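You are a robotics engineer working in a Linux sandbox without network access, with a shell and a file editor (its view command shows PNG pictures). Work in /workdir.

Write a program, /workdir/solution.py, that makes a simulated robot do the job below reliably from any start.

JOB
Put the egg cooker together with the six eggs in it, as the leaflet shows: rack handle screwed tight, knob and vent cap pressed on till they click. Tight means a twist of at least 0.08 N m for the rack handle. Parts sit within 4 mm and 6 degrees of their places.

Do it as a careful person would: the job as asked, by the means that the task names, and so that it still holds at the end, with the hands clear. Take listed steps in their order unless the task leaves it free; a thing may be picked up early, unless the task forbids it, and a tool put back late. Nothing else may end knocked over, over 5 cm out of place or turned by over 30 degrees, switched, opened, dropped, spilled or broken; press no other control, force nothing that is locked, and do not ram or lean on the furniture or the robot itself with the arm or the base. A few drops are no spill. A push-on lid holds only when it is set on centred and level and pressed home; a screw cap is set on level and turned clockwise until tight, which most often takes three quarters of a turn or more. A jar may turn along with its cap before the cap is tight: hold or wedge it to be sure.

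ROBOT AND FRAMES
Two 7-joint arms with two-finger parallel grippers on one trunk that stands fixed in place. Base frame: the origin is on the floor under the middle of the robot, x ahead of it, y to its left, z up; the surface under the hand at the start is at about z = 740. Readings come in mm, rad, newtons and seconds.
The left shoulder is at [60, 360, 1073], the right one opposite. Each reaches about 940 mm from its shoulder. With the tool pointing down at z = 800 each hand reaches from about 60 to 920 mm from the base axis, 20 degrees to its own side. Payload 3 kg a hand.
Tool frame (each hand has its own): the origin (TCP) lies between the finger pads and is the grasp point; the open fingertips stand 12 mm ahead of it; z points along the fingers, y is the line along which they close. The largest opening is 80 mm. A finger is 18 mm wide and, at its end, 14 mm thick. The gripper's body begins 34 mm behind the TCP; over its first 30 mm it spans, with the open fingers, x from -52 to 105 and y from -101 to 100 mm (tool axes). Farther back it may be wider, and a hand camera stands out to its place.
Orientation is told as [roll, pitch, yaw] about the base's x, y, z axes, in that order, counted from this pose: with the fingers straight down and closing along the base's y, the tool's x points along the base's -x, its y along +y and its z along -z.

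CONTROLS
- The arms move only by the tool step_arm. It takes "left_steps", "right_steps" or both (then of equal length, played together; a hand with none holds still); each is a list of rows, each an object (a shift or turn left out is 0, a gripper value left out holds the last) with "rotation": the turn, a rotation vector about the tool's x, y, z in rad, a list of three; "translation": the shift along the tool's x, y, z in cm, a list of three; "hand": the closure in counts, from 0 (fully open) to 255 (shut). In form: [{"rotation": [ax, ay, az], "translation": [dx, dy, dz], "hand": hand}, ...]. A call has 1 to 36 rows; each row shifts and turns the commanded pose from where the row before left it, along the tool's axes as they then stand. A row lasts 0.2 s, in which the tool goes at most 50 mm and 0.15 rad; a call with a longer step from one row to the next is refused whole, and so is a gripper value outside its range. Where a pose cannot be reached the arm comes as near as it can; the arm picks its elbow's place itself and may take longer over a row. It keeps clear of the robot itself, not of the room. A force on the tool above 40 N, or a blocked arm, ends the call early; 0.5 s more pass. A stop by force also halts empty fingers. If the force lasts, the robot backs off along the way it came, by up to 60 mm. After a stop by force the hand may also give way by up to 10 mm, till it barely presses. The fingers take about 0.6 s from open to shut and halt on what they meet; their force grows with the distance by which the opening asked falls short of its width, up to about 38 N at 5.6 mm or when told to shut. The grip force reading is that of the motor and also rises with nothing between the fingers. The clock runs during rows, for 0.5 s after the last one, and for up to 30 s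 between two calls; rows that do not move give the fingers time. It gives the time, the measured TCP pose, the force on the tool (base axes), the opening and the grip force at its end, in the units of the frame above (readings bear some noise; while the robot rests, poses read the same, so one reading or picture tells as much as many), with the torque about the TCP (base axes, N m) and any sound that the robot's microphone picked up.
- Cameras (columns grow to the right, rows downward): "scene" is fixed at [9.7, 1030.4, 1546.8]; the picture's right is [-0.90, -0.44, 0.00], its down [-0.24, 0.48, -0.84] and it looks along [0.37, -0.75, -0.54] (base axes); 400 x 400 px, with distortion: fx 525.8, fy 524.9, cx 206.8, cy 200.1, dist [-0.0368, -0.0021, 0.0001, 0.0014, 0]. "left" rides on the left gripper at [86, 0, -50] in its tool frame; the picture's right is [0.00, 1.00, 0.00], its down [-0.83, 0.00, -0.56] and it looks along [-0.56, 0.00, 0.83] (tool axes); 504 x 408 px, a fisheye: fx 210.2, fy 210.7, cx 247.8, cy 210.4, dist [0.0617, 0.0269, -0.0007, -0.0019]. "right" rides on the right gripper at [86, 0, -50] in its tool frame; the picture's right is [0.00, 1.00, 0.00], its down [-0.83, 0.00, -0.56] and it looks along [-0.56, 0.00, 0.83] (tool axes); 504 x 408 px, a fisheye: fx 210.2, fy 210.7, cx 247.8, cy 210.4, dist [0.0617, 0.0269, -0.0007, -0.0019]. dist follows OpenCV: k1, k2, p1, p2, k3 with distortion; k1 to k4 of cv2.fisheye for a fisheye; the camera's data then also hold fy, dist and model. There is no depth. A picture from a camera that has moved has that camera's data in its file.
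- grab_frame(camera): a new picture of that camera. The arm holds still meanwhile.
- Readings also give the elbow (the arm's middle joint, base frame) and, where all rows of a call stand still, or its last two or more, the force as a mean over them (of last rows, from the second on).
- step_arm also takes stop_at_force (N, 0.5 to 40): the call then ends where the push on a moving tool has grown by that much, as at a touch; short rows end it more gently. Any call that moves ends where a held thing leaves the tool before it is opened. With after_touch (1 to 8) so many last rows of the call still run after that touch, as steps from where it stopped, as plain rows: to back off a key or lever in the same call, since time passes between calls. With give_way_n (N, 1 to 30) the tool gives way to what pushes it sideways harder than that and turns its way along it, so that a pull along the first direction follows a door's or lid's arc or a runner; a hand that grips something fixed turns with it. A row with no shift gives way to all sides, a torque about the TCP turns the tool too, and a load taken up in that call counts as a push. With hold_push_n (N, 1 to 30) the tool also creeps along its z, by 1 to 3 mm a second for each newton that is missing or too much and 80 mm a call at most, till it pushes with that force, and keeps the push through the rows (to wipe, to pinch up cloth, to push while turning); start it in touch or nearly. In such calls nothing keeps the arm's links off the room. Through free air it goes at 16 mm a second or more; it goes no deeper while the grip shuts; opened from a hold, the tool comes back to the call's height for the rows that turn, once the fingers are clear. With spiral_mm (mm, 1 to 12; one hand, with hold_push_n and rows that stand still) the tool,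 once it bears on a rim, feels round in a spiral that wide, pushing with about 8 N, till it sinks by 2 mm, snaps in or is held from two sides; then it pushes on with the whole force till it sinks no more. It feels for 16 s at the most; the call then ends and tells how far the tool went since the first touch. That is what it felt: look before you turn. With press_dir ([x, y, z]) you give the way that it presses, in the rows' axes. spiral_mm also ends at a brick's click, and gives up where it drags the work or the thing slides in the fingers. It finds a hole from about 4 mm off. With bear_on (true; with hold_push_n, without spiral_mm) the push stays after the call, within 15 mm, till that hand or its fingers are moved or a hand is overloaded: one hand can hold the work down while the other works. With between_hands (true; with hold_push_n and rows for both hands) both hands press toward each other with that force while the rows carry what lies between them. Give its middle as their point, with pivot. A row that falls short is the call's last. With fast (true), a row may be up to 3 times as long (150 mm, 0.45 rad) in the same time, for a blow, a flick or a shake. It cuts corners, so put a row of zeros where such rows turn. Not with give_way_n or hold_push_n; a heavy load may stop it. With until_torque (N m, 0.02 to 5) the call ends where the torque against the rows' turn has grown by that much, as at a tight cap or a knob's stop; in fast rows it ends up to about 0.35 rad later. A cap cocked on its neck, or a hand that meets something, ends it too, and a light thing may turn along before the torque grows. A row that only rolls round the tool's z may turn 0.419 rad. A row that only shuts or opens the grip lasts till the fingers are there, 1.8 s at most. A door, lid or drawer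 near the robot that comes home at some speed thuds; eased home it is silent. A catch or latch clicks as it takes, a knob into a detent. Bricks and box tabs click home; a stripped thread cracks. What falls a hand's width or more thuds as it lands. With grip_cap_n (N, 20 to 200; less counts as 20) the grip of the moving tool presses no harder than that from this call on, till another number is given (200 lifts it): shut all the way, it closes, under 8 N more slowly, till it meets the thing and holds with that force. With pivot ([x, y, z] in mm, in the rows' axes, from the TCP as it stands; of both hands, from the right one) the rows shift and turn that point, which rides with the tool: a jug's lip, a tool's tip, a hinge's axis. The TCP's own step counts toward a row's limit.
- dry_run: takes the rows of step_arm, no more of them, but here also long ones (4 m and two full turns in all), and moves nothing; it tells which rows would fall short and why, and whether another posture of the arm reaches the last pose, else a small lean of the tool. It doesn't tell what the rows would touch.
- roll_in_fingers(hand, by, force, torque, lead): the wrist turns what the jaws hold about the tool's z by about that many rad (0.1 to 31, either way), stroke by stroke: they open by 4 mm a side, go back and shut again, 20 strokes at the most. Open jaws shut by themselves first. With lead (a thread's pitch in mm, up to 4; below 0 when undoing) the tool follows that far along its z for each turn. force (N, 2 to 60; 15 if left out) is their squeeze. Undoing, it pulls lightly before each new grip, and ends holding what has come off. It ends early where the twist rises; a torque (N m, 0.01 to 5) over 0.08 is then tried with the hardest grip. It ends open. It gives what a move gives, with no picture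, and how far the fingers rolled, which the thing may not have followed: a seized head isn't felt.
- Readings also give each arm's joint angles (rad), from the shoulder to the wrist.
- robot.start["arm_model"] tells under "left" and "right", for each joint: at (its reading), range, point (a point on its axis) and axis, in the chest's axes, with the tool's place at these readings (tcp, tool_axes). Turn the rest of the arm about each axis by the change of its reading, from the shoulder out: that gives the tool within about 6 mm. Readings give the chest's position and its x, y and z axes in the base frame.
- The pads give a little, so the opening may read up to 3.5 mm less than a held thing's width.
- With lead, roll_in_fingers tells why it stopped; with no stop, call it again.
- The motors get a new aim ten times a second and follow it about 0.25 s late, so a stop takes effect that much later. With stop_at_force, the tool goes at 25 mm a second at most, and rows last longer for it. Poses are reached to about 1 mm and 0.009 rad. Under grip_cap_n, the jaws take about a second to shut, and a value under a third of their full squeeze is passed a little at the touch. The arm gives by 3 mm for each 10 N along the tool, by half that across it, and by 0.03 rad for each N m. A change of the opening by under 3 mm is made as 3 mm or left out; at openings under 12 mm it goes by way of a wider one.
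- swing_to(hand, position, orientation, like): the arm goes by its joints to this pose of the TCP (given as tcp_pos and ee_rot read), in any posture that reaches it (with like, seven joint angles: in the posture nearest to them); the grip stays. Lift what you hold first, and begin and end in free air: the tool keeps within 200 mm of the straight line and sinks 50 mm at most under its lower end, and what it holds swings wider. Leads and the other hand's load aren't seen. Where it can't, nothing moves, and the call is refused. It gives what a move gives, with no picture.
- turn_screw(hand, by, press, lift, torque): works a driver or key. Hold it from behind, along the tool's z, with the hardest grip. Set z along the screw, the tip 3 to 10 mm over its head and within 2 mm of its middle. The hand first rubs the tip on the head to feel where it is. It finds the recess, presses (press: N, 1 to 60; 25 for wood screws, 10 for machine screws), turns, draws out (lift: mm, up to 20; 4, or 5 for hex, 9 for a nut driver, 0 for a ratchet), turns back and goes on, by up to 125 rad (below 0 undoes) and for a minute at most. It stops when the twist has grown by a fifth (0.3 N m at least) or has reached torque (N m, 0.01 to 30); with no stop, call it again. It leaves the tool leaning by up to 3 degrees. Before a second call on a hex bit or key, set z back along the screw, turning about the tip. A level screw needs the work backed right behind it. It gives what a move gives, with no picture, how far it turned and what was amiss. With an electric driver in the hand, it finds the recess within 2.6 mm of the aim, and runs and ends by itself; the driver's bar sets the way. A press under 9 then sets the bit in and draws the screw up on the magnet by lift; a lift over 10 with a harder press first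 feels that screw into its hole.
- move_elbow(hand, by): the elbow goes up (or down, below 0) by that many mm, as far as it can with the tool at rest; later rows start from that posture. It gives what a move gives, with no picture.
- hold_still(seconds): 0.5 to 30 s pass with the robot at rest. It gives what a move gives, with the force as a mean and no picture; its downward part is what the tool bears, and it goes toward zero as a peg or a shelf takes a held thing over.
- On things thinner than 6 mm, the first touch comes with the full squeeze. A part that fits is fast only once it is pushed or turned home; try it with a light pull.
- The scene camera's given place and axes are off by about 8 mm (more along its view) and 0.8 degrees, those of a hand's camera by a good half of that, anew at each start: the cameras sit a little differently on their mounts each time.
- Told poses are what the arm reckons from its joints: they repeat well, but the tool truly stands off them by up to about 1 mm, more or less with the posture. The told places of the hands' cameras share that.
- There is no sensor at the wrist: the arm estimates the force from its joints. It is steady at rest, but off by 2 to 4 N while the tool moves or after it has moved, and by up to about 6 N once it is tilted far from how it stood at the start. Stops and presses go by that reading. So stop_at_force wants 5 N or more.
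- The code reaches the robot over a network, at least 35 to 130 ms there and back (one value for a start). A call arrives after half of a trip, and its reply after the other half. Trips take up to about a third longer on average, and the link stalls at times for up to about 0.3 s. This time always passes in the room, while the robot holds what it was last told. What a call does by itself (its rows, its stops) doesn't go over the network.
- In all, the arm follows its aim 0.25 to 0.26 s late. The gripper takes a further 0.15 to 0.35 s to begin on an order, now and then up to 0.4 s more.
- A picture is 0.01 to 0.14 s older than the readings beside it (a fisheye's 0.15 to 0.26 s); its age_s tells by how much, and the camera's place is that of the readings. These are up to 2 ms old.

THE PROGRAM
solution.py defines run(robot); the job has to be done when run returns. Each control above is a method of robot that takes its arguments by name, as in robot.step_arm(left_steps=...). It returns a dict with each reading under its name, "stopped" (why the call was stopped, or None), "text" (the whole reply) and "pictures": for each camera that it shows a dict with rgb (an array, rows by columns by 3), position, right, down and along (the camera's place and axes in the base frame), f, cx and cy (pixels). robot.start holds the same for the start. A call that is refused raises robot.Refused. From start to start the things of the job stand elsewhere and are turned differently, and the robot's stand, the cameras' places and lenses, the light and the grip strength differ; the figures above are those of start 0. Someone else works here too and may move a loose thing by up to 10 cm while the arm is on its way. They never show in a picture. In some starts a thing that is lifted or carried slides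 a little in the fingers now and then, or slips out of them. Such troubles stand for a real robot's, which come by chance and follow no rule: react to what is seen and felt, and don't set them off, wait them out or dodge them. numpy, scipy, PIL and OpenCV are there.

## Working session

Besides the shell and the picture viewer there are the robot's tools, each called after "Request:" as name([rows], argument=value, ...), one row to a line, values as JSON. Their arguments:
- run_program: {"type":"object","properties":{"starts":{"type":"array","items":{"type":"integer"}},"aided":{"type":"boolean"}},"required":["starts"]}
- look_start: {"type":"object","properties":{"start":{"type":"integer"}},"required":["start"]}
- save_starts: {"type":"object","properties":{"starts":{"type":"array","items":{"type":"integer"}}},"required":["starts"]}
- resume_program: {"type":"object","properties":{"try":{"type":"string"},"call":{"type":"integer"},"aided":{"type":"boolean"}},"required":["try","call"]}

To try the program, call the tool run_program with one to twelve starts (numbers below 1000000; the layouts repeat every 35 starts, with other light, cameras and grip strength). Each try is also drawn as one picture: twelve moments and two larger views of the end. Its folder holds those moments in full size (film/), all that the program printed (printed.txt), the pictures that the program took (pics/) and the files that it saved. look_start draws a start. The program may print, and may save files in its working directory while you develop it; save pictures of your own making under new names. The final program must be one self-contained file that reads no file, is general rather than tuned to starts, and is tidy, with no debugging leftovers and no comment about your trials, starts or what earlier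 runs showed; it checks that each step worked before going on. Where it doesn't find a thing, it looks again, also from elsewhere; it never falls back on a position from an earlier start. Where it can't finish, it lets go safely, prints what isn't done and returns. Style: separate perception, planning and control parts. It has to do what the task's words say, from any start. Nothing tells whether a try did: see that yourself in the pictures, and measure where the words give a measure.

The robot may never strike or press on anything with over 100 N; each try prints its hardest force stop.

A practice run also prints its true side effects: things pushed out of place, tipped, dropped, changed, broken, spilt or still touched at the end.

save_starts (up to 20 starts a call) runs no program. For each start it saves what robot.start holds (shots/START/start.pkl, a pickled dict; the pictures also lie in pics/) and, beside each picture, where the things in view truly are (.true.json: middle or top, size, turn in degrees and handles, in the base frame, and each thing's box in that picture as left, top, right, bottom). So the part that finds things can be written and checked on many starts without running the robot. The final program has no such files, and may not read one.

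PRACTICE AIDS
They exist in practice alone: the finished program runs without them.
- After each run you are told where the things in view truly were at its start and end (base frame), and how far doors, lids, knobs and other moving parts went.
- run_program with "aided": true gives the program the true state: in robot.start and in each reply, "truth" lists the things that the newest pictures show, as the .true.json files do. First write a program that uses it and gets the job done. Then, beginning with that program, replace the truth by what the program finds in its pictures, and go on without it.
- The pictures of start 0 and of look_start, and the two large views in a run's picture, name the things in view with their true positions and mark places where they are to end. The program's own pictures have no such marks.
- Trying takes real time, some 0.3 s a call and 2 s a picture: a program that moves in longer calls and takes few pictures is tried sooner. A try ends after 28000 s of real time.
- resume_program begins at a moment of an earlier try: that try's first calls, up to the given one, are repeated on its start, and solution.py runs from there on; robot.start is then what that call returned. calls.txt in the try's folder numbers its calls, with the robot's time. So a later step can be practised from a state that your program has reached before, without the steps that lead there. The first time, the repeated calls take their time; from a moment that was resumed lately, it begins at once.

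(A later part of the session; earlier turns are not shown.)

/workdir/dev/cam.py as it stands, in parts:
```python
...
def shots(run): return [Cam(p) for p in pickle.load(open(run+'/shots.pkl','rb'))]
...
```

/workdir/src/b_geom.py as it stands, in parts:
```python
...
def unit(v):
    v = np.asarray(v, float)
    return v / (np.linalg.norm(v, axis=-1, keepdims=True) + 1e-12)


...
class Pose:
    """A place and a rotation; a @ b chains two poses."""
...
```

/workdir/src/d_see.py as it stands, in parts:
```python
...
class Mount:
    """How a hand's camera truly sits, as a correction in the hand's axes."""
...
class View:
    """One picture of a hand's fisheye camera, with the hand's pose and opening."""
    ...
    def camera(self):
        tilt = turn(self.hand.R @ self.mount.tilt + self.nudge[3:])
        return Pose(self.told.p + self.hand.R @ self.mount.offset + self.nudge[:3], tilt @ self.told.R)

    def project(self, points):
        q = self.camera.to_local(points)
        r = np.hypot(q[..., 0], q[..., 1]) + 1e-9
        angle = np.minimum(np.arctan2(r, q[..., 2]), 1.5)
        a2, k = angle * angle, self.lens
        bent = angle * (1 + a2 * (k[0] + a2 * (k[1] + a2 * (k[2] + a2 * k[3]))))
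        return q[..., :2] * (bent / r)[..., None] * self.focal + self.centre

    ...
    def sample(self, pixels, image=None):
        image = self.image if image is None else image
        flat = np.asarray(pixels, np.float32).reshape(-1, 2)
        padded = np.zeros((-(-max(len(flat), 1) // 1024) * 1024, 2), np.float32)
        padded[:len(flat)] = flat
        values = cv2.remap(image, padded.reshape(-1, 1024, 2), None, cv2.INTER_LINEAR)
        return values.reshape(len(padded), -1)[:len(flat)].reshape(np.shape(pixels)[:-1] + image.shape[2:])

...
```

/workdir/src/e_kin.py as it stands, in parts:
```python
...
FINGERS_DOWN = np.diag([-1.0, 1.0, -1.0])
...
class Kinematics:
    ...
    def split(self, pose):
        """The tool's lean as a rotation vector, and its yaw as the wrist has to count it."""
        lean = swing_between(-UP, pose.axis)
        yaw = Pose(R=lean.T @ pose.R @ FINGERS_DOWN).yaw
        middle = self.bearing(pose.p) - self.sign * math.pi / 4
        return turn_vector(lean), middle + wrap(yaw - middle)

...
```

View /workdir/v/a.png

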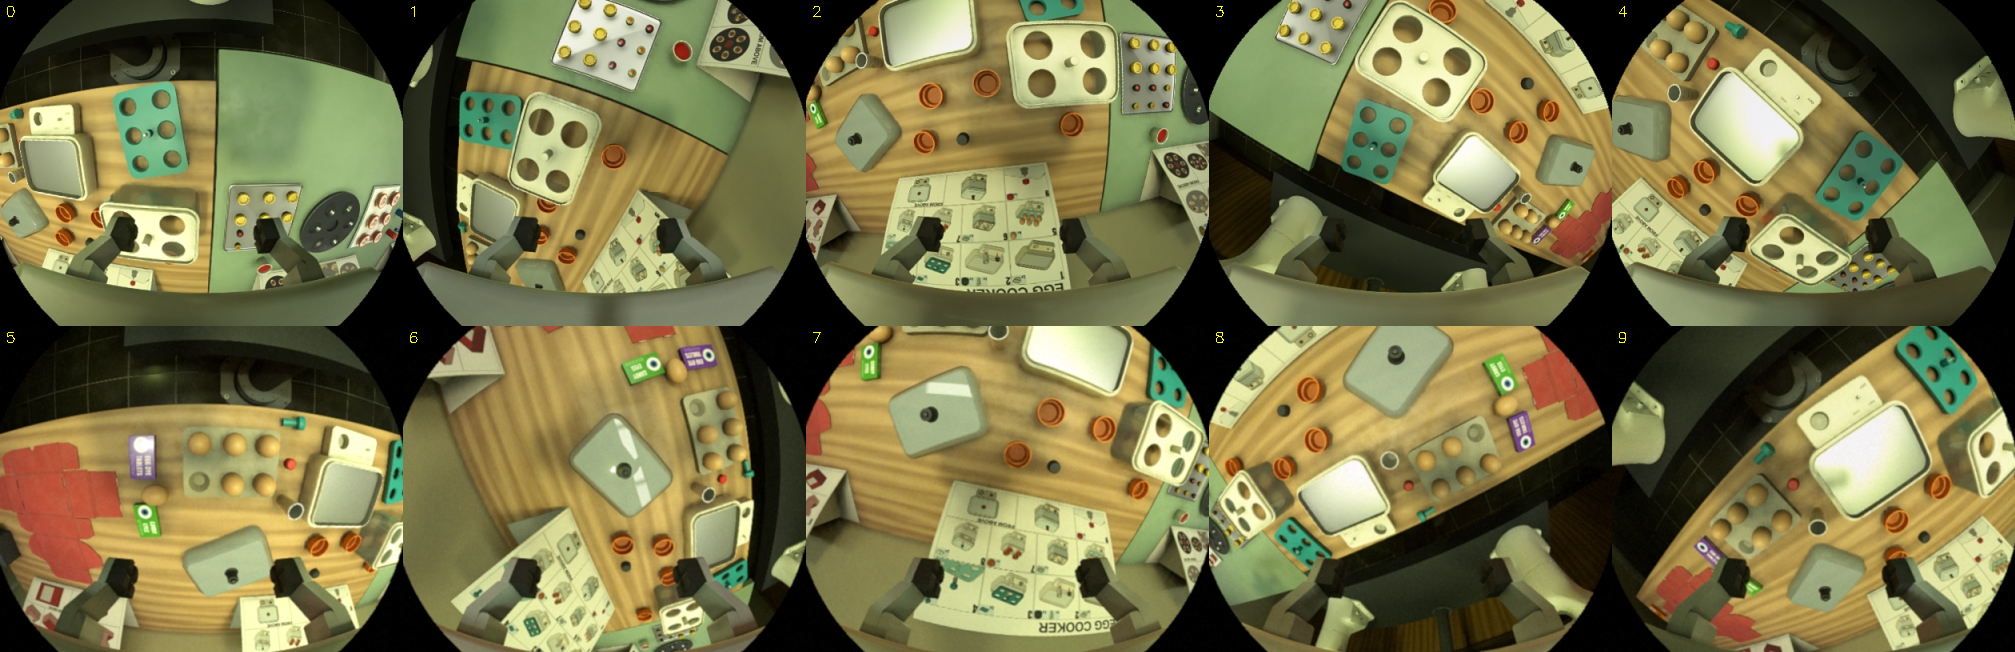

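Request:
run_program(starts=[0,4,5,6,7,8,9,10,11,12,13,14], aided=true)

```text
start 0: the program ran to its end; ended at 40 s after 22 calls; force stops 0; side effects: none; picture: runs/010_start0/film.png
truly, at the start (base frame, mm): egg cooker base middle [447.0, -60.0, 768.0], turned -90.0 degrees; egg rack middle [400.0, 242.0, 765.0], turned -32.0 degrees; fresh egg middle [523.0, -288.0, 768.0], turned -126.0 degrees; fresh egg middle [440.0, -270.0, 772.0], turned -90.0 degrees; fresh egg middle [325.0, -234.0, 768.0], turned 74.0 degrees; fresh egg middle [510.0, -363.0, 768.0], turned -99.0 degrees; fresh egg middle [368.0, -394.0, 772.0], turned -90.0 degrees; fresh egg middle [440.0, -394.0, 772.0], turned -90.0 degrees; upper tier middle [647.0, 210.0, 799.0], turned 172.0 degrees; poaching cup middle [699.0, 73.0, 756.0], turned 172.0 degrees; poaching cup middle [611.0, -12.0, 756.0], turned -67.0 degrees; poaching cup middle [619.0, -133.0, 756.0], turned -97.0 degrees; poaching cup middle [731.0, -86.0, 756.0], turned 23.0 degrees; cooker lid middle [675.0, -305.0, 778.0], turned -81.0 degrees; water beaker middle [441.0, -202.0, 773.0], turned -85.0 degrees; rack handle middle [379.0, -185.0, 752.0], turned 109.0 degrees
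truly, at the end (base frame, mm): egg cooker base middle [447.0, -60.0, 768.0], turned -90.0 degrees; egg rack middle [400.0, 242.0, 765.0], turned -32.0 degrees; fresh egg middle [523.0, -288.0, 768.0], turned -126.0 degrees; fresh egg middle [440.0, -270.0, 772.0], turned -90.0 degrees; fresh egg middle [325.0, -234.0, 768.0], turned 74.0 degrees; fresh egg middle [510.0, -363.0, 768.0], turned -99.0 degrees; fresh egg middle [368.0, -394.0, 772.0], turned -90.0 degrees; fresh egg middle [440.0, -394.0, 772.0], turned -90.0 degrees; upper tier middle [647.0, 210.0, 799.0], turned 172.0 degrees; poaching cup middle [699.0, 73.0, 756.0], turned 172.0 degrees; poaching cup middle [611.0, -12.0, 756.0], turned -67.0 degrees; poaching cup middle [619.0, -133.0, 756.0], turned -97.0 degrees; poaching cup middle [731.0, -86.0, 756.0], turned 23.0 degrees; cooker lid middle [675.0, -305.0, 778.0], turned -81.0 degrees; water beaker middle [441.0, -202.0, 773.0], turned -85.0 degrees; rack handle middle [379.0, -185.0, 752.0], turned 109.0 degrees

start 4: the program ran to its end; ended at 42 s after 22 calls; force stops 0; side effects: none; picture: runs/010_start4/film.png
truly, at the start (base frame, mm): egg cooker base middle [481.0, -42.0, 768.0], turned -87.0 degrees; egg rack middle [449.0, 189.0, 765.0], turned -82.0 degrees; fresh egg middle [403.0, -291.0, 772.0], turned -95.0 degrees; fresh egg middle [475.0, -298.0, 772.0], turned -95.0 degrees; fresh egg middle [397.0, -353.0, 772.0], turned -95.0 degrees; fresh egg middle [469.0, -360.0, 772.0], turned -95.0 degrees; fresh egg middle [391.0, -415.0, 772.0], turned -95.0 degrees; fresh egg middle [463.0, -422.0, 772.0], turned -95.0 degrees; upper tier middle [700.0, 205.0, 799.0], turned 81.0 degrees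; poaching cup middle [649.0, 24.0, 756.0], turned -103.0 degrees; poaching cup middle [659.0, -56.0, 756.0], turned -87.0 degrees; poaching cup middle [663.0, -135.0, 756.0], turned -91.0 degrees; poaching cup middle [746.0, -144.0, 756.0], turned -32.0 degrees; cooker lid middle [668.0, -345.0, 778.0], turned -83.0 degrees; water beaker middle [763.0, 57.0, 773.0], turned 2.0 degrees; rack handle middle [441.0, -207.0, 752.0], turned -19.0 degrees
truly, at the end (base frame, mm): egg cooker base middle [481.0, -42.0, 768.0], turned -87.0 degrees; egg rack middle [449.0, 189.0, 765.0], turned -82.0 degrees; fresh egg middle [403.0, -291.0, 772.0], turned -95.0 degrees; fresh egg middle [475.0, -298.0, 772.0], turned -95.0 degrees; fresh egg middle [397.0, -353.0, 772.0], turned -95.0 degrees; fresh egg middle [469.0, -360.0, 772.0], turned -95.0 degrees; fresh egg middle [391.0, -415.0, 772.0], turned -95.0 degrees; fresh egg middle [463.0, -422.0, 772.0], turned -95.0 degrees; upper tier middle [700.0, 205.0, 799.0], turned 81.0 degrees; poaching cup middle [649.0, 24.0, 756.0], turned -103.0 degrees; poaching cup middle [659.0, -56.0, 756.0], turned -87.0 degrees; poaching cup middle [663.0, -135.0, 756.0], turned -91.0 degrees; poaching cup middle [746.0, -144.0, 756.0], turned -32.0 degrees; cooker lid middle [668.0, -345.0, 778.0], turned -83.0 degrees; water beaker middle [763.0, 57.0, 773.0], turned 2.0 degrees; rack handle middle [441.0, -207.0, 752.0], turned -19.0 degrees

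start 5: the program ran to its end; ended at 42 s after 22 calls; force stops 0; side effects: none; picture: runs/010_start5/film.png
truly, at the start (base frame, mm): egg cooker base middle [547.0, -59.0, 768.0], turned -90.0 degrees; egg rack middle [489.0, 195.0, 765.0], turned -88.0 degrees; fresh egg middle [483.0, -296.0, 772.0], turned -93.0 degrees; fresh egg middle [555.0, -299.0, 772.0], turned -93.0 degrees; fresh egg middle [480.0, -358.0, 772.0], turned -93.0 degrees; fresh egg middle [552.0, -361.0, 772.0], turned -93.0 degrees; fresh egg middle [477.0, -420.0, 772.0], turned -93.0 degrees; fresh egg middle [549.0, -423.0, 772.0], turned -93.0 degrees; upper tier middle [700.0, 164.0, 799.0], turned -4.0 degrees; poaching cup middle [775.0, 24.0, 756.0], turned -113.0 degrees; poaching cup middle [711.0, -109.0, 756.0], turned 46.0 degrees; poaching cup middle [820.0, -314.0, 756.0], turned 71.0 degrees; poaching cup middle [806.0, -139.0, 756.0], turned -88.0 degrees; cooker lid middle [687.0, -322.0, 778.0], turned -88.0 degrees; water beaker middle [570.0, -222.0, 773.0], turned -93.0 degrees; rack handle middle [514.0, -218.0, 752.0], turned 83.0 degrees
truly, at the end (base frame, mm): egg cooker base middle [547.0, -59.0, 768.0], turned -90.0 degrees; egg rack middle [489.0, 195.0, 765.0], turned -88.0 degrees; fresh egg middle [483.0, -296.0, 772.0], turned -93.0 degrees; fresh egg middle [555.0, -299.0, 772.0], turned -93.0 degrees; fresh egg middle [480.0, -358.0, 772.0], turned -93.0 degrees; fresh egg middle [552.0, -361.0, 772.0], turned -93.0 degrees; fresh egg middle [477.0, -420.0, 772.0], turned -93.0 degrees; fresh egg middle [549.0, -423.0, 772.0], turned -93.0 degrees; upper tier middle [700.0, 164.0, 799.0], turned -4.0 degrees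; poaching cup middle [775.0, 24.0, 756.0], turned -113.0 degrees; poaching cup middle [711.0, -109.0, 756.0], turned 46.0 degrees; poaching cup middle [820.0, -314.0, 756.0], turned 71.0 degrees; poaching cup middle [806.0, -139.0, 756.0], turned -88.0 degrees; cooker lid middle [687.0, -322.0, 778.0], turned -88.0 degrees; water beaker middle [570.0, -222.0, 773.0], turned -93.0 degrees; rack handle middle [514.0, -218.0, 752.0], turned 83.0 degrees

start 6: the program ran to its end; ended at 41 s after 22 calls; force stops 0; side effects: none; picture: runs/010_start6/film.png
truly, at the start (base frame, mm): egg cooker base middle [590.0, 10.0, 768.0], turned -80.0 degrees; egg rack middle [573.0, 253.0, 765.0], turned -83.0 degrees; fresh egg middle [489.0, -167.0, 768.0], turned 63.0 degrees; fresh egg middle [605.0, -222.0, 772.0], turned -89.0 degrees; fresh egg middle [534.0, -285.0, 772.0], turned -89.0 degrees; fresh egg middle [555.0, -156.0, 768.0], turned 179.0 degrees; fresh egg middle [535.0, -347.0, 772.0], turned -89.0 degrees; fresh egg middle [607.0, -346.0, 772.0], turned -89.0 degrees; upper tier middle [777.0, 251.0, 799.0], turned -8.0 degrees; poaching cup middle [859.0, -2.0, 756.0], turned 125.0 degrees; poaching cup middle [771.0, 7.0, 756.0], turned -95.0 degrees; poaching cup middle [770.0, -102.0, 756.0], turned -66.0 degrees; poaching cup middle [867.0, -135.0, 756.0], turned -1.0 degrees; cooker lid middle [737.0, -272.0, 778.0], turned -88.0 degrees; water beaker middle [627.0, -147.0, 773.0], turned -90.0 degrees; rack handle middle [462.0, -247.0, 752.0], turned 155.0 degrees
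truly, at the end (base frame, mm): egg cooker base middle [590.0, 10.0, 768.0], turned -80.0 degrees; egg rack middle [573.0, 253.0, 765.0], turned -83.0 degrees; fresh egg middle [489.0, -167.0, 768.0], turned 63.0 degrees; fresh egg middle [605.0, -222.0, 772.0], turned -89.0 degrees; fresh egg middle [534.0, -285.0, 772.0], turned -89.0 degrees; fresh egg middle [555.0, -156.0, 768.0], turned 179.0 degrees; fresh egg middle [535.0, -347.0, 772.0], turned -89.0 degrees; fresh egg middle [607.0, -346.0, 772.0], turned -89.0 degrees; upper tier middle [777.0, 251.0, 799.0], turned -8.0 degrees; poaching cup middle [859.0, -2.0, 756.0], turned 125.0 degrees; poaching cup middle [771.0, 7.0, 756.0], turned -95.0 degrees; poaching cup middle [770.0, -102.0, 756.0], turned -66.0 degrees; poaching cup middle [867.0, -135.0, 756.0], turned -1.0 degrees; cooker lid middle [737.0, -272.0, 778.0], turned -88.0 degrees; water beaker middle [627.0, -147.0, 773.0], turned -90.0 degrees; rack handle middle [462.0, -247.0, 752.0], turned 155.0 degrees

start 7: the program ran to its end; ended at 41 s after 22 calls; force stops 0; side effects: none; picture: runs/010_start7/film.png
truly, at the start (base frame, mm): egg cooker base middle [548.0, 40.0, 768.0], turned -90.0 degrees; egg rack middle [500.0, 272.0, 765.0], turned 89.0 degrees; fresh egg middle [508.0, -185.0, 772.0], turned -98.0 degrees; fresh egg middle [579.0, -196.0, 772.0], turned -98.0 degrees; fresh egg middle [499.0, -247.0, 772.0], turned -98.0 degrees; fresh egg middle [571.0, -257.0, 772.0], turned -98.0 degrees; fresh egg middle [490.0, -308.0, 772.0], turned -98.0 degrees; fresh egg middle [562.0, -318.0, 772.0], turned -98.0 degrees; upper tier middle [722.0, 301.0, 799.0], turned -91.0 degrees; poaching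 cup middle [821.0, -45.0, 756.0], turned -40.0 degrees; poaching cup middle [796.0, 111.0, 756.0], turned 1.0 degrees; poaching cup middle [716.0, 60.0, 756.0], turned -10.0 degrees; poaching cup middle [723.0, -19.0, 756.0], turned -176.0 degrees; cooker lid middle [743.0, -276.0, 778.0], turned 6.0 degrees; water beaker middle [640.0, -115.0, 773.0], turned -74.0 degrees; rack handle middle [430.0, -108.0, 752.0], turned -76.0 degrees
truly, at the end (base frame, mm): egg cooker base middle [548.0, 40.0, 768.0], turned -90.0 degrees; egg rack middle [500.0, 272.0, 765.0], turned 89.0 degrees; fresh egg middle [508.0, -185.0, 772.0], turned -98.0 degrees; fresh egg middle [579.0, -196.0, 772.0], turned -98.0 degrees; fresh egg middle [499.0, -247.0, 772.0], turned -98.0 degrees; fresh egg middle [571.0, -257.0, 772.0], turned -98.0 degrees; fresh egg middle [490.0, -308.0, 772.0], turned -98.0 degrees; fresh egg middle [562.0, -318.0, 772.0], turned -98.0 degrees; upper tier middle [722.0, 301.0, 799.0], turned -91.0 degrees; poaching cup middle [821.0, -45.0, 756.0], turned -40.0 degrees; poaching cup middle [796.0, 111.0, 756.0], turned 1.0 degrees; poaching cup middle [716.0, 60.0, 756.0], turned -10.0 degrees; poaching cup middle [723.0, -19.0, 756.0], turned -176.0 degrees; cooker lid middle [743.0, -276.0, 778.0], turned 6.0 degrees; water beaker middle [640.0, -115.0, 773.0], turned -74.0 degrees; rack handle middle [430.0, -108.0, 752.0], turned -76.0 degrees

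start 8: the program ran to its end; ended at 42 s after 22 calls; force stops 0; side effects: none; picture: runs/010_start8/film.png
truly, at the start (base frame, mm): egg cooker base middle [584.0, 44.0, 768.0], turned -91.0 degrees; egg rack middle [567.0, 287.0, 765.0], turned -95.0 degrees; fresh egg middle [533.0, -183.0, 772.0], turned -94.0 degrees; fresh egg middle [581.0, -104.0, 768.0], turned -87.0 degrees; fresh egg middle [530.0, -245.0, 772.0], turned -94.0 degrees; fresh egg middle [601.0, -249.0, 772.0], turned -94.0 degrees; fresh egg middle [526.0, -306.0, 772.0], turned -94.0 degrees; fresh egg middle [597.0, -311.0, 772.0], turned -94.0 degrees; upper tier middle [739.0, 295.0, 799.0], turned -86.0 degrees; poaching cup middle [756.0, 128.0, 756.0], turned -92.0 degrees; poaching cup middle [767.0, 40.0, 756.0], turned -90.0 degrees; poaching cup middle [806.0, -42.0, 756.0], turned 112.0 degrees; poaching cup middle [854.0, 63.0, 756.0], turned 126.0 degrees; cooker lid middle [776.0, -234.0, 778.0], turned -92.0 degrees; water beaker middle [638.0, -103.0, 773.0], turned -96.0 degrees; rack handle middle [482.0, -111.0, 762.0], turned -103.0 degrees
truly, at the end (base frame, mm): egg cooker base middle [584.0, 44.0, 768.0], turned -91.0 degrees; egg rack middle [567.0, 287.0, 765.0], turned -95.0 degrees; fresh egg middle [533.0, -183.0, 772.0], turned -94.0 degrees; fresh egg middle [581.0, -104.0, 768.0], turned -87.0 degrees; fresh egg middle [530.0, -245.0, 772.0], turned -94.0 degrees; fresh egg middle [601.0, -249.0, 772.0], turned -94.0 degrees; fresh egg middle [526.0, -306.0, 772.0], turned -94.0 degrees; fresh egg middle [597.0, -311.0, 772.0], turned -94.0 degrees; upper tier middle [739.0, 295.0, 799.0], turned -86.0 degrees;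 poaching cup middle [756.0, 128.0, 756.0], turned -92.0 degrees; poaching cup middle [767.0, 40.0, 756.0], turned -90.0 degrees; poaching cup middle [806.0, -42.0, 756.0], turned 112.0 degrees; poaching cup middle [854.0, 63.0, 756.0], turned 126.0 degrees; cooker lid middle [776.0, -234.0, 778.0], turned -92.0 degrees; water beaker middle [638.0, -103.0, 773.0], turned -96.0 degrees; rack handle middle [482.0, -111.0, 762.0], turned -103.0 degrees

start 9: the program ran to its end; ended at 42 s after 22 calls; force stops 0; side effects: none; picture: runs/010_start9/film.png
truly, at the start (base frame, mm): egg cooker base middle [597.0, 41.0, 768.0], turned -90.0 degrees; egg rack middle [529.0, 308.0, 765.0], turned -87.0 degrees; fresh egg middle [580.0, -186.0, 772.0], turned -96.0 degrees; fresh egg middle [652.0, -193.0, 772.0], turned -96.0 degrees; fresh egg middle [574.0, -248.0, 772.0], turned -96.0 degrees; fresh egg middle [646.0, -254.0, 772.0], turned -96.0 degrees; fresh egg middle [568.0, -309.0, 772.0], turned -96.0 degrees; fresh egg middle [640.0, -316.0, 772.0], turned -96.0 degrees; upper tier middle [793.0, 291.0, 799.0], turned 161.0 degrees; poaching cup middle [780.0, 122.0, 756.0], turned -89.0 degrees; poaching cup middle [761.0, 29.0, 756.0], turned -85.0 degrees; poaching cup middle [766.0, -62.0, 756.0], turned -87.0 degrees; poaching cup middle [847.0, -74.0, 756.0], turned -98.0 degrees; cooker lid middle [817.0, -228.0, 778.0], turned -88.0 degrees; water beaker middle [598.0, -107.0, 773.0], turned 115.0 degrees; rack handle middle [698.0, -98.0, 752.0], turned 90.0 degrees
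truly, at the end (base frame, mm): egg cooker base middle [597.0, 41.0, 768.0], turned -90.0 degrees; egg rack middle [529.0, 308.0, 765.0], turned -87.0 degrees; fresh egg middle [580.0, -186.0, 772.0], turned -96.0 degrees; fresh egg middle [652.0, -193.0, 772.0], turned -96.0 degrees; fresh egg middle [574.0, -248.0, 772.0], turned -96.0 degrees; fresh egg middle [646.0, -254.0, 772.0], turned -96.0 degrees; fresh egg middle [568.0, -309.0, 772.0], turned -96.0 degrees; fresh egg middle [640.0, -316.0, 772.0], turned -96.0 degrees; upper tier middle [793.0, 291.0, 799.0], turned 161.0 degrees; poaching cup middle [780.0, 122.0, 756.0], turned -89.0 degrees; poaching cup middle [761.0, 29.0, 756.0], turned -85.0 degrees; poaching cup middle [766.0, -62.0, 756.0], turned -87.0 degrees; poaching cup middle [847.0, -74.0, 756.0], turned -98.0 degrees; cooker lid middle [817.0, -228.0, 778.0], turned -88.0 degrees; water beaker middle [598.0, -107.0, 773.0], turned 115.0 degrees; rack handle middle [698.0, -98.0, 752.0], turned 90.0 degrees

start 10: the program ran to its end; ended at 43 s after 22 calls; force stops 0; side effects: none; picture: runs/010_start10/film.png
truly, at the start (base frame, mm): egg cooker base middle [497.0, -59.0, 768.0], turned -90.0 degrees; egg rack middle [471.0, 229.0, 765.0], turned -115.0 degrees; fresh egg middle [403.0, -285.0, 772.0], turned -83.0 degrees; fresh egg middle [654.0, -63.0, 768.0], turned -63.0 degrees; fresh egg middle [411.0, -347.0, 772.0], turned -83.0 degrees; fresh egg middle [760.0, -295.0, 768.0], turned 8.0 degrees; fresh egg middle [418.0, -408.0, 772.0], turned -83.0 degrees; fresh egg middle [490.0, -399.0, 772.0], turned -83.0 degrees; upper tier middle [713.0, 209.0, 799.0], turned 161.0 degrees;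 poaching cup middle [663.0, 45.0, 756.0], turned -116.0 degrees; poaching cup middle [753.0, 44.0, 756.0], turned 85.0 degrees; poaching cup middle [660.0, -156.0, 756.0], turned -92.0 degrees; poaching cup middle [781.0, -127.0, 756.0], turned 31.0 degrees; cooker lid middle [638.0, -335.0, 778.0], turned -89.0 degrees; water beaker middle [521.0, -209.0, 773.0], turned -82.0 degrees; rack handle middle [431.0, -206.0, 762.0], turned -96.0 degrees
truly, at the end (base frame, mm): egg cooker base middle [497.0, -59.0, 768.0], turned -90.0 degrees; egg rack middle [471.0, 229.0, 765.0], turned -115.0 degrees; fresh egg middle [403.0, -285.0, 772.0], turned -83.0 degrees; fresh egg middle [654.0, -63.0, 768.0], turned -63.0 degrees; fresh egg middle [411.0, -347.0, 772.0], turned -83.0 degrees; fresh egg middle [760.0, -295.0, 768.0], turned 8.0 degrees; fresh egg middle [418.0, -408.0, 772.0], turned -83.0 degrees; fresh egg middle [490.0, -399.0, 772.0], turned -83.0 degrees; upper tier middle [713.0, 209.0, 799.0], turned 161.0 degrees; poaching cup middle [663.0, 45.0, 756.0], turned -116.0 degrees; poaching cup middle [753.0, 44.0, 756.0], turned 85.0 degrees; poaching cup middle [660.0, -156.0, 756.0], turned -92.0 degrees; poaching cup middle [781.0, -127.0, 756.0], turned 31.0 degrees; cooker lid middle [638.0, -335.0, 778.0], turned -89.0 degrees; water beaker middle [521.0, -209.0, 773.0], turned -82.0 degrees; rack handle middle [431.0, -206.0, 762.0], turned -96.0 degrees

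start 11: the program ran to its end; ended at 42 s after 22 calls; force stops 0; side effects: none; picture: runs/010_start11/film.png
truly, at the start (base frame, mm): egg cooker base middle [548.0, 40.0, 768.0], turned -90.0 degrees; egg rack middle [509.0, 314.0, 765.0], turned -11.0 degrees; fresh egg middle [399.0, -146.0, 768.0], turned -13.0 degrees; fresh egg middle [544.0, -179.0, 772.0], turned -86.0 degrees; fresh egg middle [477.0, -246.0, 772.0], turned -86.0 degrees; fresh egg middle [549.0, -241.0, 772.0], turned -86.0 degrees; fresh egg middle [416.0, -304.0, 768.0], turned -173.0 degrees; fresh egg middle [553.0, -302.0, 772.0], turned -86.0 degrees; upper tier middle [753.0, 292.0, 799.0], turned -101.0 degrees; poaching cup middle [727.0, 113.0, 756.0], turned -92.0 degrees; poaching cup middle [836.0, -210.0, 756.0], turned -157.0 degrees; poaching cup middle [817.0, 48.0, 756.0], turned -81.0 degrees; poaching cup middle [836.0, -90.0, 756.0], turned -89.0 degrees; cooker lid middle [687.0, -222.0, 778.0], turned -88.0 degrees; water beaker middle [698.0, 35.0, 773.0], turned 178.0 degrees; rack handle middle [495.0, -105.0, 762.0], turned -94.0 degrees
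truly, at the end (base frame, mm): egg cooker base middle [548.0, 40.0, 768.0], turned -90.0 degrees; egg rack middle [509.0, 314.0, 765.0], turned -11.0 degrees; fresh egg middle [399.0, -146.0, 768.0], turned -13.0 degrees; fresh egg middle [544.0, -179.0, 772.0], turned -86.0 degrees; fresh egg middle [477.0, -246.0, 772.0], turned -86.0 degrees; fresh egg middle [549.0, -241.0, 772.0], turned -86.0 degrees; fresh egg middle [416.0, -304.0, 768.0], turned -173.0 degrees; fresh egg middle [553.0, -302.0, 772.0], turned -86.0 degrees; upper tier middle [753.0, 292.0, 799.0], turned -101.0 degrees; poaching cup middle [727.0, 113.0, 756.0], turned -92.0 degrees; poaching cup middle [836.0, -210.0, 756.0], turned -157.0 degrees; poaching cup middle [817.0, 48.0, 756.0], turned -81.0 degrees; poaching cup middle [836.0, -90.0, 756.0], turned -89.0 degrees; cooker lid middle [687.0, -222.0, 778.0], turned -88.0 degrees; water beaker middle [698.0, 35.0, 773.0], turned 178.0 degrees; rack handle middle [495.0, -105.0, 762.0], turned -94.0 degrees

start 12: the program ran to its end; ended at 42 s after 22 calls; force stops 0; side effects: none; picture: runs/010_start12/film.png
truly, at the start (base frame, mm): egg cooker base middle [498.0, 40.0, 768.0], turned -90.0 degrees; egg rack middle [482.0, 299.0, 765.0], turned -93.0 degrees; fresh egg middle [413.0, -166.0, 772.0], turned -84.0 degrees; fresh egg middle [666.0, -71.0, 768.0], turned 26.0 degrees; fresh egg middle [420.0, -228.0, 772.0], turned -84.0 degrees; fresh egg middle [491.0, -221.0, 772.0], turned -84.0 degrees; fresh egg middle [426.0, -290.0, 772.0], turned -84.0 degrees; fresh egg middle [497.0, -282.0, 772.0], turned -84.0 degrees; upper tier middle [657.0, 280.0, 799.0], turned -92.0 degrees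; poaching cup middle [667.0, 130.0, 756.0], turned -90.0 degrees; poaching cup middle [768.0, -102.0, 756.0], turned 180.0 degrees; poaching cup middle [673.0, 14.0, 756.0], turned 165.0 degrees; poaching cup middle [786.0, -5.0, 756.0], turned 27.0 degrees; cooker lid middle [672.0, -244.0, 778.0], turned -9.0 degrees; water beaker middle [589.0, -99.0, 773.0], turned -177.0 degrees; rack handle middle [407.0, -95.0, 762.0], turned -90.0 degrees
truly, at the end (base frame, mm): egg cooker base middle [498.0, 40.0, 768.0], turned -90.0 degrees; egg rack middle [482.0, 299.0, 765.0], turned -93.0 degrees; fresh egg middle [413.0, -166.0, 772.0], turned -84.0 degrees; fresh egg middle [666.0, -71.0, 768.0], turned 26.0 degrees; fresh egg middle [420.0, -228.0, 772.0], turned -84.0 degrees; fresh egg middle [491.0, -221.0, 772.0], turned -84.0 degrees; fresh egg middle [426.0, -290.0, 772.0], turned -84.0 degrees; fresh egg middle [497.0, -282.0, 772.0], turned -84.0 degrees; upper tier middle [657.0, 280.0, 799.0], turned -92.0 degrees; poaching cup middle [667.0, 130.0, 756.0], turned -90.0 degrees; poaching cup middle [768.0, -102.0, 756.0], turned 180.0 degrees; poaching cup middle [673.0, 14.0, 756.0], turned 165.0 degrees; poaching cup middle [786.0, -5.0, 756.0], turned 27.0 degrees; cooker lid middle [672.0, -244.0, 778.0], turned -9.0 degrees; water beaker middle [589.0, -99.0, 773.0], turned -177.0 degrees; rack handle middle [407.0, -95.0, 762.0], turned -90.0 degrees

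start 13: the program ran to its end; ended at 43 s after 22 calls; force stops 0; side effects: none; picture: runs/010_start13/film.png
truly, at the start (base frame, mm): egg cooker base middle [547.0, -109.0, 768.0], turned -90.0 degrees; egg rack middle [492.0, 155.0, 765.0], turned -91.0 degrees; fresh egg middle [457.0, -326.0, 772.0], turned -96.0 degrees; fresh egg middle [529.0, -333.0, 772.0], turned -96.0 degrees; fresh egg middle [451.0, -388.0, 772.0], turned -96.0 degrees; fresh egg middle [523.0, -395.0, 772.0], turned -96.0 degrees; fresh egg middle [445.0, -450.0, 772.0], turned -96.0 degrees; fresh egg middle [517.0, -457.0, 772.0], turned -96.0 degrees; upper tier middle [720.0, 144.0, 799.0], turned 13.0 degrees; poaching cup middle [725.0, -7.0, 756.0], turned -107.0 degrees; poaching cup middle [706.0, -91.0, 756.0], turned -90.0 degrees; poaching cup middle [732.0, -202.0, 756.0], turned -80.0 degrees; poaching cup middle [812.0, -93.0, 756.0], turned -90.0 degrees; cooker lid middle [714.0, -374.0, 778.0], turned -89.0 degrees; water beaker middle [591.0, -256.0, 773.0], turned -87.0 degrees; rack handle middle [525.0, -255.0, 752.0], turned 158.0 degrees
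truly, at the end (base frame, mm): egg cooker base middle [547.0, -109.0, 768.0], turned -90.0 degrees; egg rack middle [492.0, 155.0, 765.0], turned -91.0 degrees; fresh egg middle [457.0, -326.0, 772.0], turned -96.0 degrees; fresh egg middle [529.0, -333.0, 772.0], turned -96.0 degrees; fresh egg middle [451.0, -388.0, 772.0], turned -96.0 degrees; fresh egg middle [523.0, -395.0, 772.0], turned -96.0 degrees; fresh egg middle [445.0, -450.0, 772.0], turned -96.0 degrees; fresh egg middle [517.0, -457.0, 772.0], turned -96.0 degrees; upper tier middle [720.0, 144.0, 799.0], turned 13.0 degrees; poaching cup middle [725.0, -7.0, 756.0], turned -107.0 degrees; poaching cup middle [706.0, -91.0, 756.0], turned -90.0 degrees; poaching cup middle [732.0, -202.0, 756.0], turned -80.0 degrees; poaching cup middle [812.0, -93.0, 756.0], turned -90.0 degrees; cooker lid middle [714.0, -374.0, 778.0], turned -89.0 degrees; water beaker middle [591.0, -256.0, 773.0], turned -87.0 degrees; rack handle middle [525.0, -255.0, 752.0], turned 158.0 degrees

start 14: the program ran to its end; ended at 43 s after 22 calls; force stops 0; side effects: none; picture: runs/010_start14/film.png
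truly, at the start (base frame, mm): egg cooker base middle [503.0, -6.0, 768.0], turned -90.0 degrees; egg rack middle [523.0, 286.0, 765.0], turned 179.0 degrees; fresh egg middle [375.0, -237.0, 768.0], turned -86.0 degrees; fresh egg middle [498.0, -248.0, 772.0], turned -94.0 degrees; fresh egg middle [422.0, -305.0, 772.0], turned -94.0 degrees; fresh egg middle [758.0, -181.0, 768.0], turned -173.0 degrees; fresh egg middle [417.0, -367.0, 772.0], turned -94.0 degrees; fresh egg middle [772.0, -283.0, 768.0], turned -31.0 degrees; upper tier middle [714.0, 241.0, 799.0], turned -87.0 degrees; poaching cup middle [718.0, 71.0, 756.0], turned -88.0 degrees; poaching cup middle [668.0, -20.0, 756.0], turned -75.0 degrees; poaching cup middle [667.0, -100.0, 756.0], turned -90.0 degrees; poaching cup middle [767.0, -36.0, 756.0], turned -84.0 degrees; cooker lid middle [637.0, -272.0, 778.0], turned -88.0 degrees; water beaker middle [530.0, -176.0, 773.0], turned -87.0 degrees; rack handle middle [455.0, -157.0, 752.0], turned -81.0 degrees
truly, at the end (base frame, mm): egg cooker base middle [503.0, -6.0, 768.0], turned -90.0 degrees; egg rack middle [523.0, 286.0, 765.0], turned 179.0 degrees; fresh egg middle [375.0, -237.0, 768.0], turned -86.0 degrees; fresh egg middle [498.0, -248.0, 772.0], turned -94.0 degrees; fresh egg middle [422.0, -305.0, 772.0], turned -94.0 degrees; fresh egg middle [758.0, -181.0, 768.0], turned -173.0 degrees; fresh egg middle [417.0, -367.0, 772.0], turned -94.0 degrees; fresh egg middle [772.0, -283.0, 768.0], turned -31.0 degrees; upper tier middle [714.0, 241.0, 799.0], turned -87.0 degrees; poaching cup middle [718.0, 71.0, 756.0], turned -88.0 degrees; poaching cup middle [668.0, -20.0, 756.0], turned -75.0 degrees; poaching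 cup middle [667.0, -100.0, 756.0], turned -90.0 degrees; poaching cup middle [767.0, -36.0, 756.0], turned -84.0 degrees; cooker lid middle [637.0, -272.0, 778.0], turned -88.0 degrees; water beaker middle [530.0, -176.0, 773.0], turned -87.0 degrees; rack handle middle [455.0, -157.0, 752.0], turned -81.0 degrees
```

```bash
cd /workdir; cat > dev/lib.py <<'E'
import glob,pickle,sys,time,os
for f in sorted(glob.glob('/workdir/src/[a-h]*_*.py')): exec(compile(open(f).read(),f,'exec'))
np.set_printoptions(precision=2,suppress=True,linewidth=170)
SURV={int(d.split('start')[1]):d for d in glob.glob('/workdir/runs/009_*')+glob.glob('/workdir/runs/010_*')}
def load(d):
    sh=pickle.load(open(d+'/shots.pkl','rb')); M={'left':Mount(),'right':Mount()}
    V=[View(p,Pose(p['tcp'],Rotation.from_euler('xyz',p['ee']).as_matrix()@FINGERS_DOWN),p['width'],M[p['cam']]) for p in sh]
    T={}
    for p in sh:
        for t in p.get('truth') or []: T[(t['name'],tuple(t['centre']))]=t
    return V,M,list(T.values()),sh
def sheet(ims,cols,out='/workdir/v/a.png'):
    ims=[np.clip(i,0,255).astype(np.uint8) for i in ims]
    ims=[np.dstack([i]*3) if i.ndim==2 else i for i in ims]
    while len(ims)%cols: ims.append(ims[0]*0)
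    cv2.imwrite(out,np.vstack([np.hstack(ims[i:i+cols]) for i in range(0,len(ims),cols)])[...,::-1])
E
cat > dev/t.py <<'E'
exec(open('/workdir/dev/lib.py').read())
ims=[]
for s in sorted(SURV):
    V,M,T,sh=load(SURV[s])
    X,Y=np.meshgrid(np.arange(1050,180,-2.6),np.arange(620,-680,-2.6),indexing='ij'); P=np.dstack([X,Y,X*0+760])
    acc=0;W=0
    for v in V:
        px=v.project(P); d=unit(v.camera.p-P)[...,2]; w=(v.sample(px,v.clear)>.99)*d**40
        acc=acc+v.sample(px)*w[...,None]; W=W+w
    im=np.ascontiguousarray(acc/(W[...,None]+1e-30)); im=np.clip(im,0,255).astype(np.uint8); cv2.putText(im,str(s),(5,20),0,.7,(255,255,0),2); ims.append(im)
sheet(ims,4)
E
python3 dev/t.py
```

```text
(no output)
```

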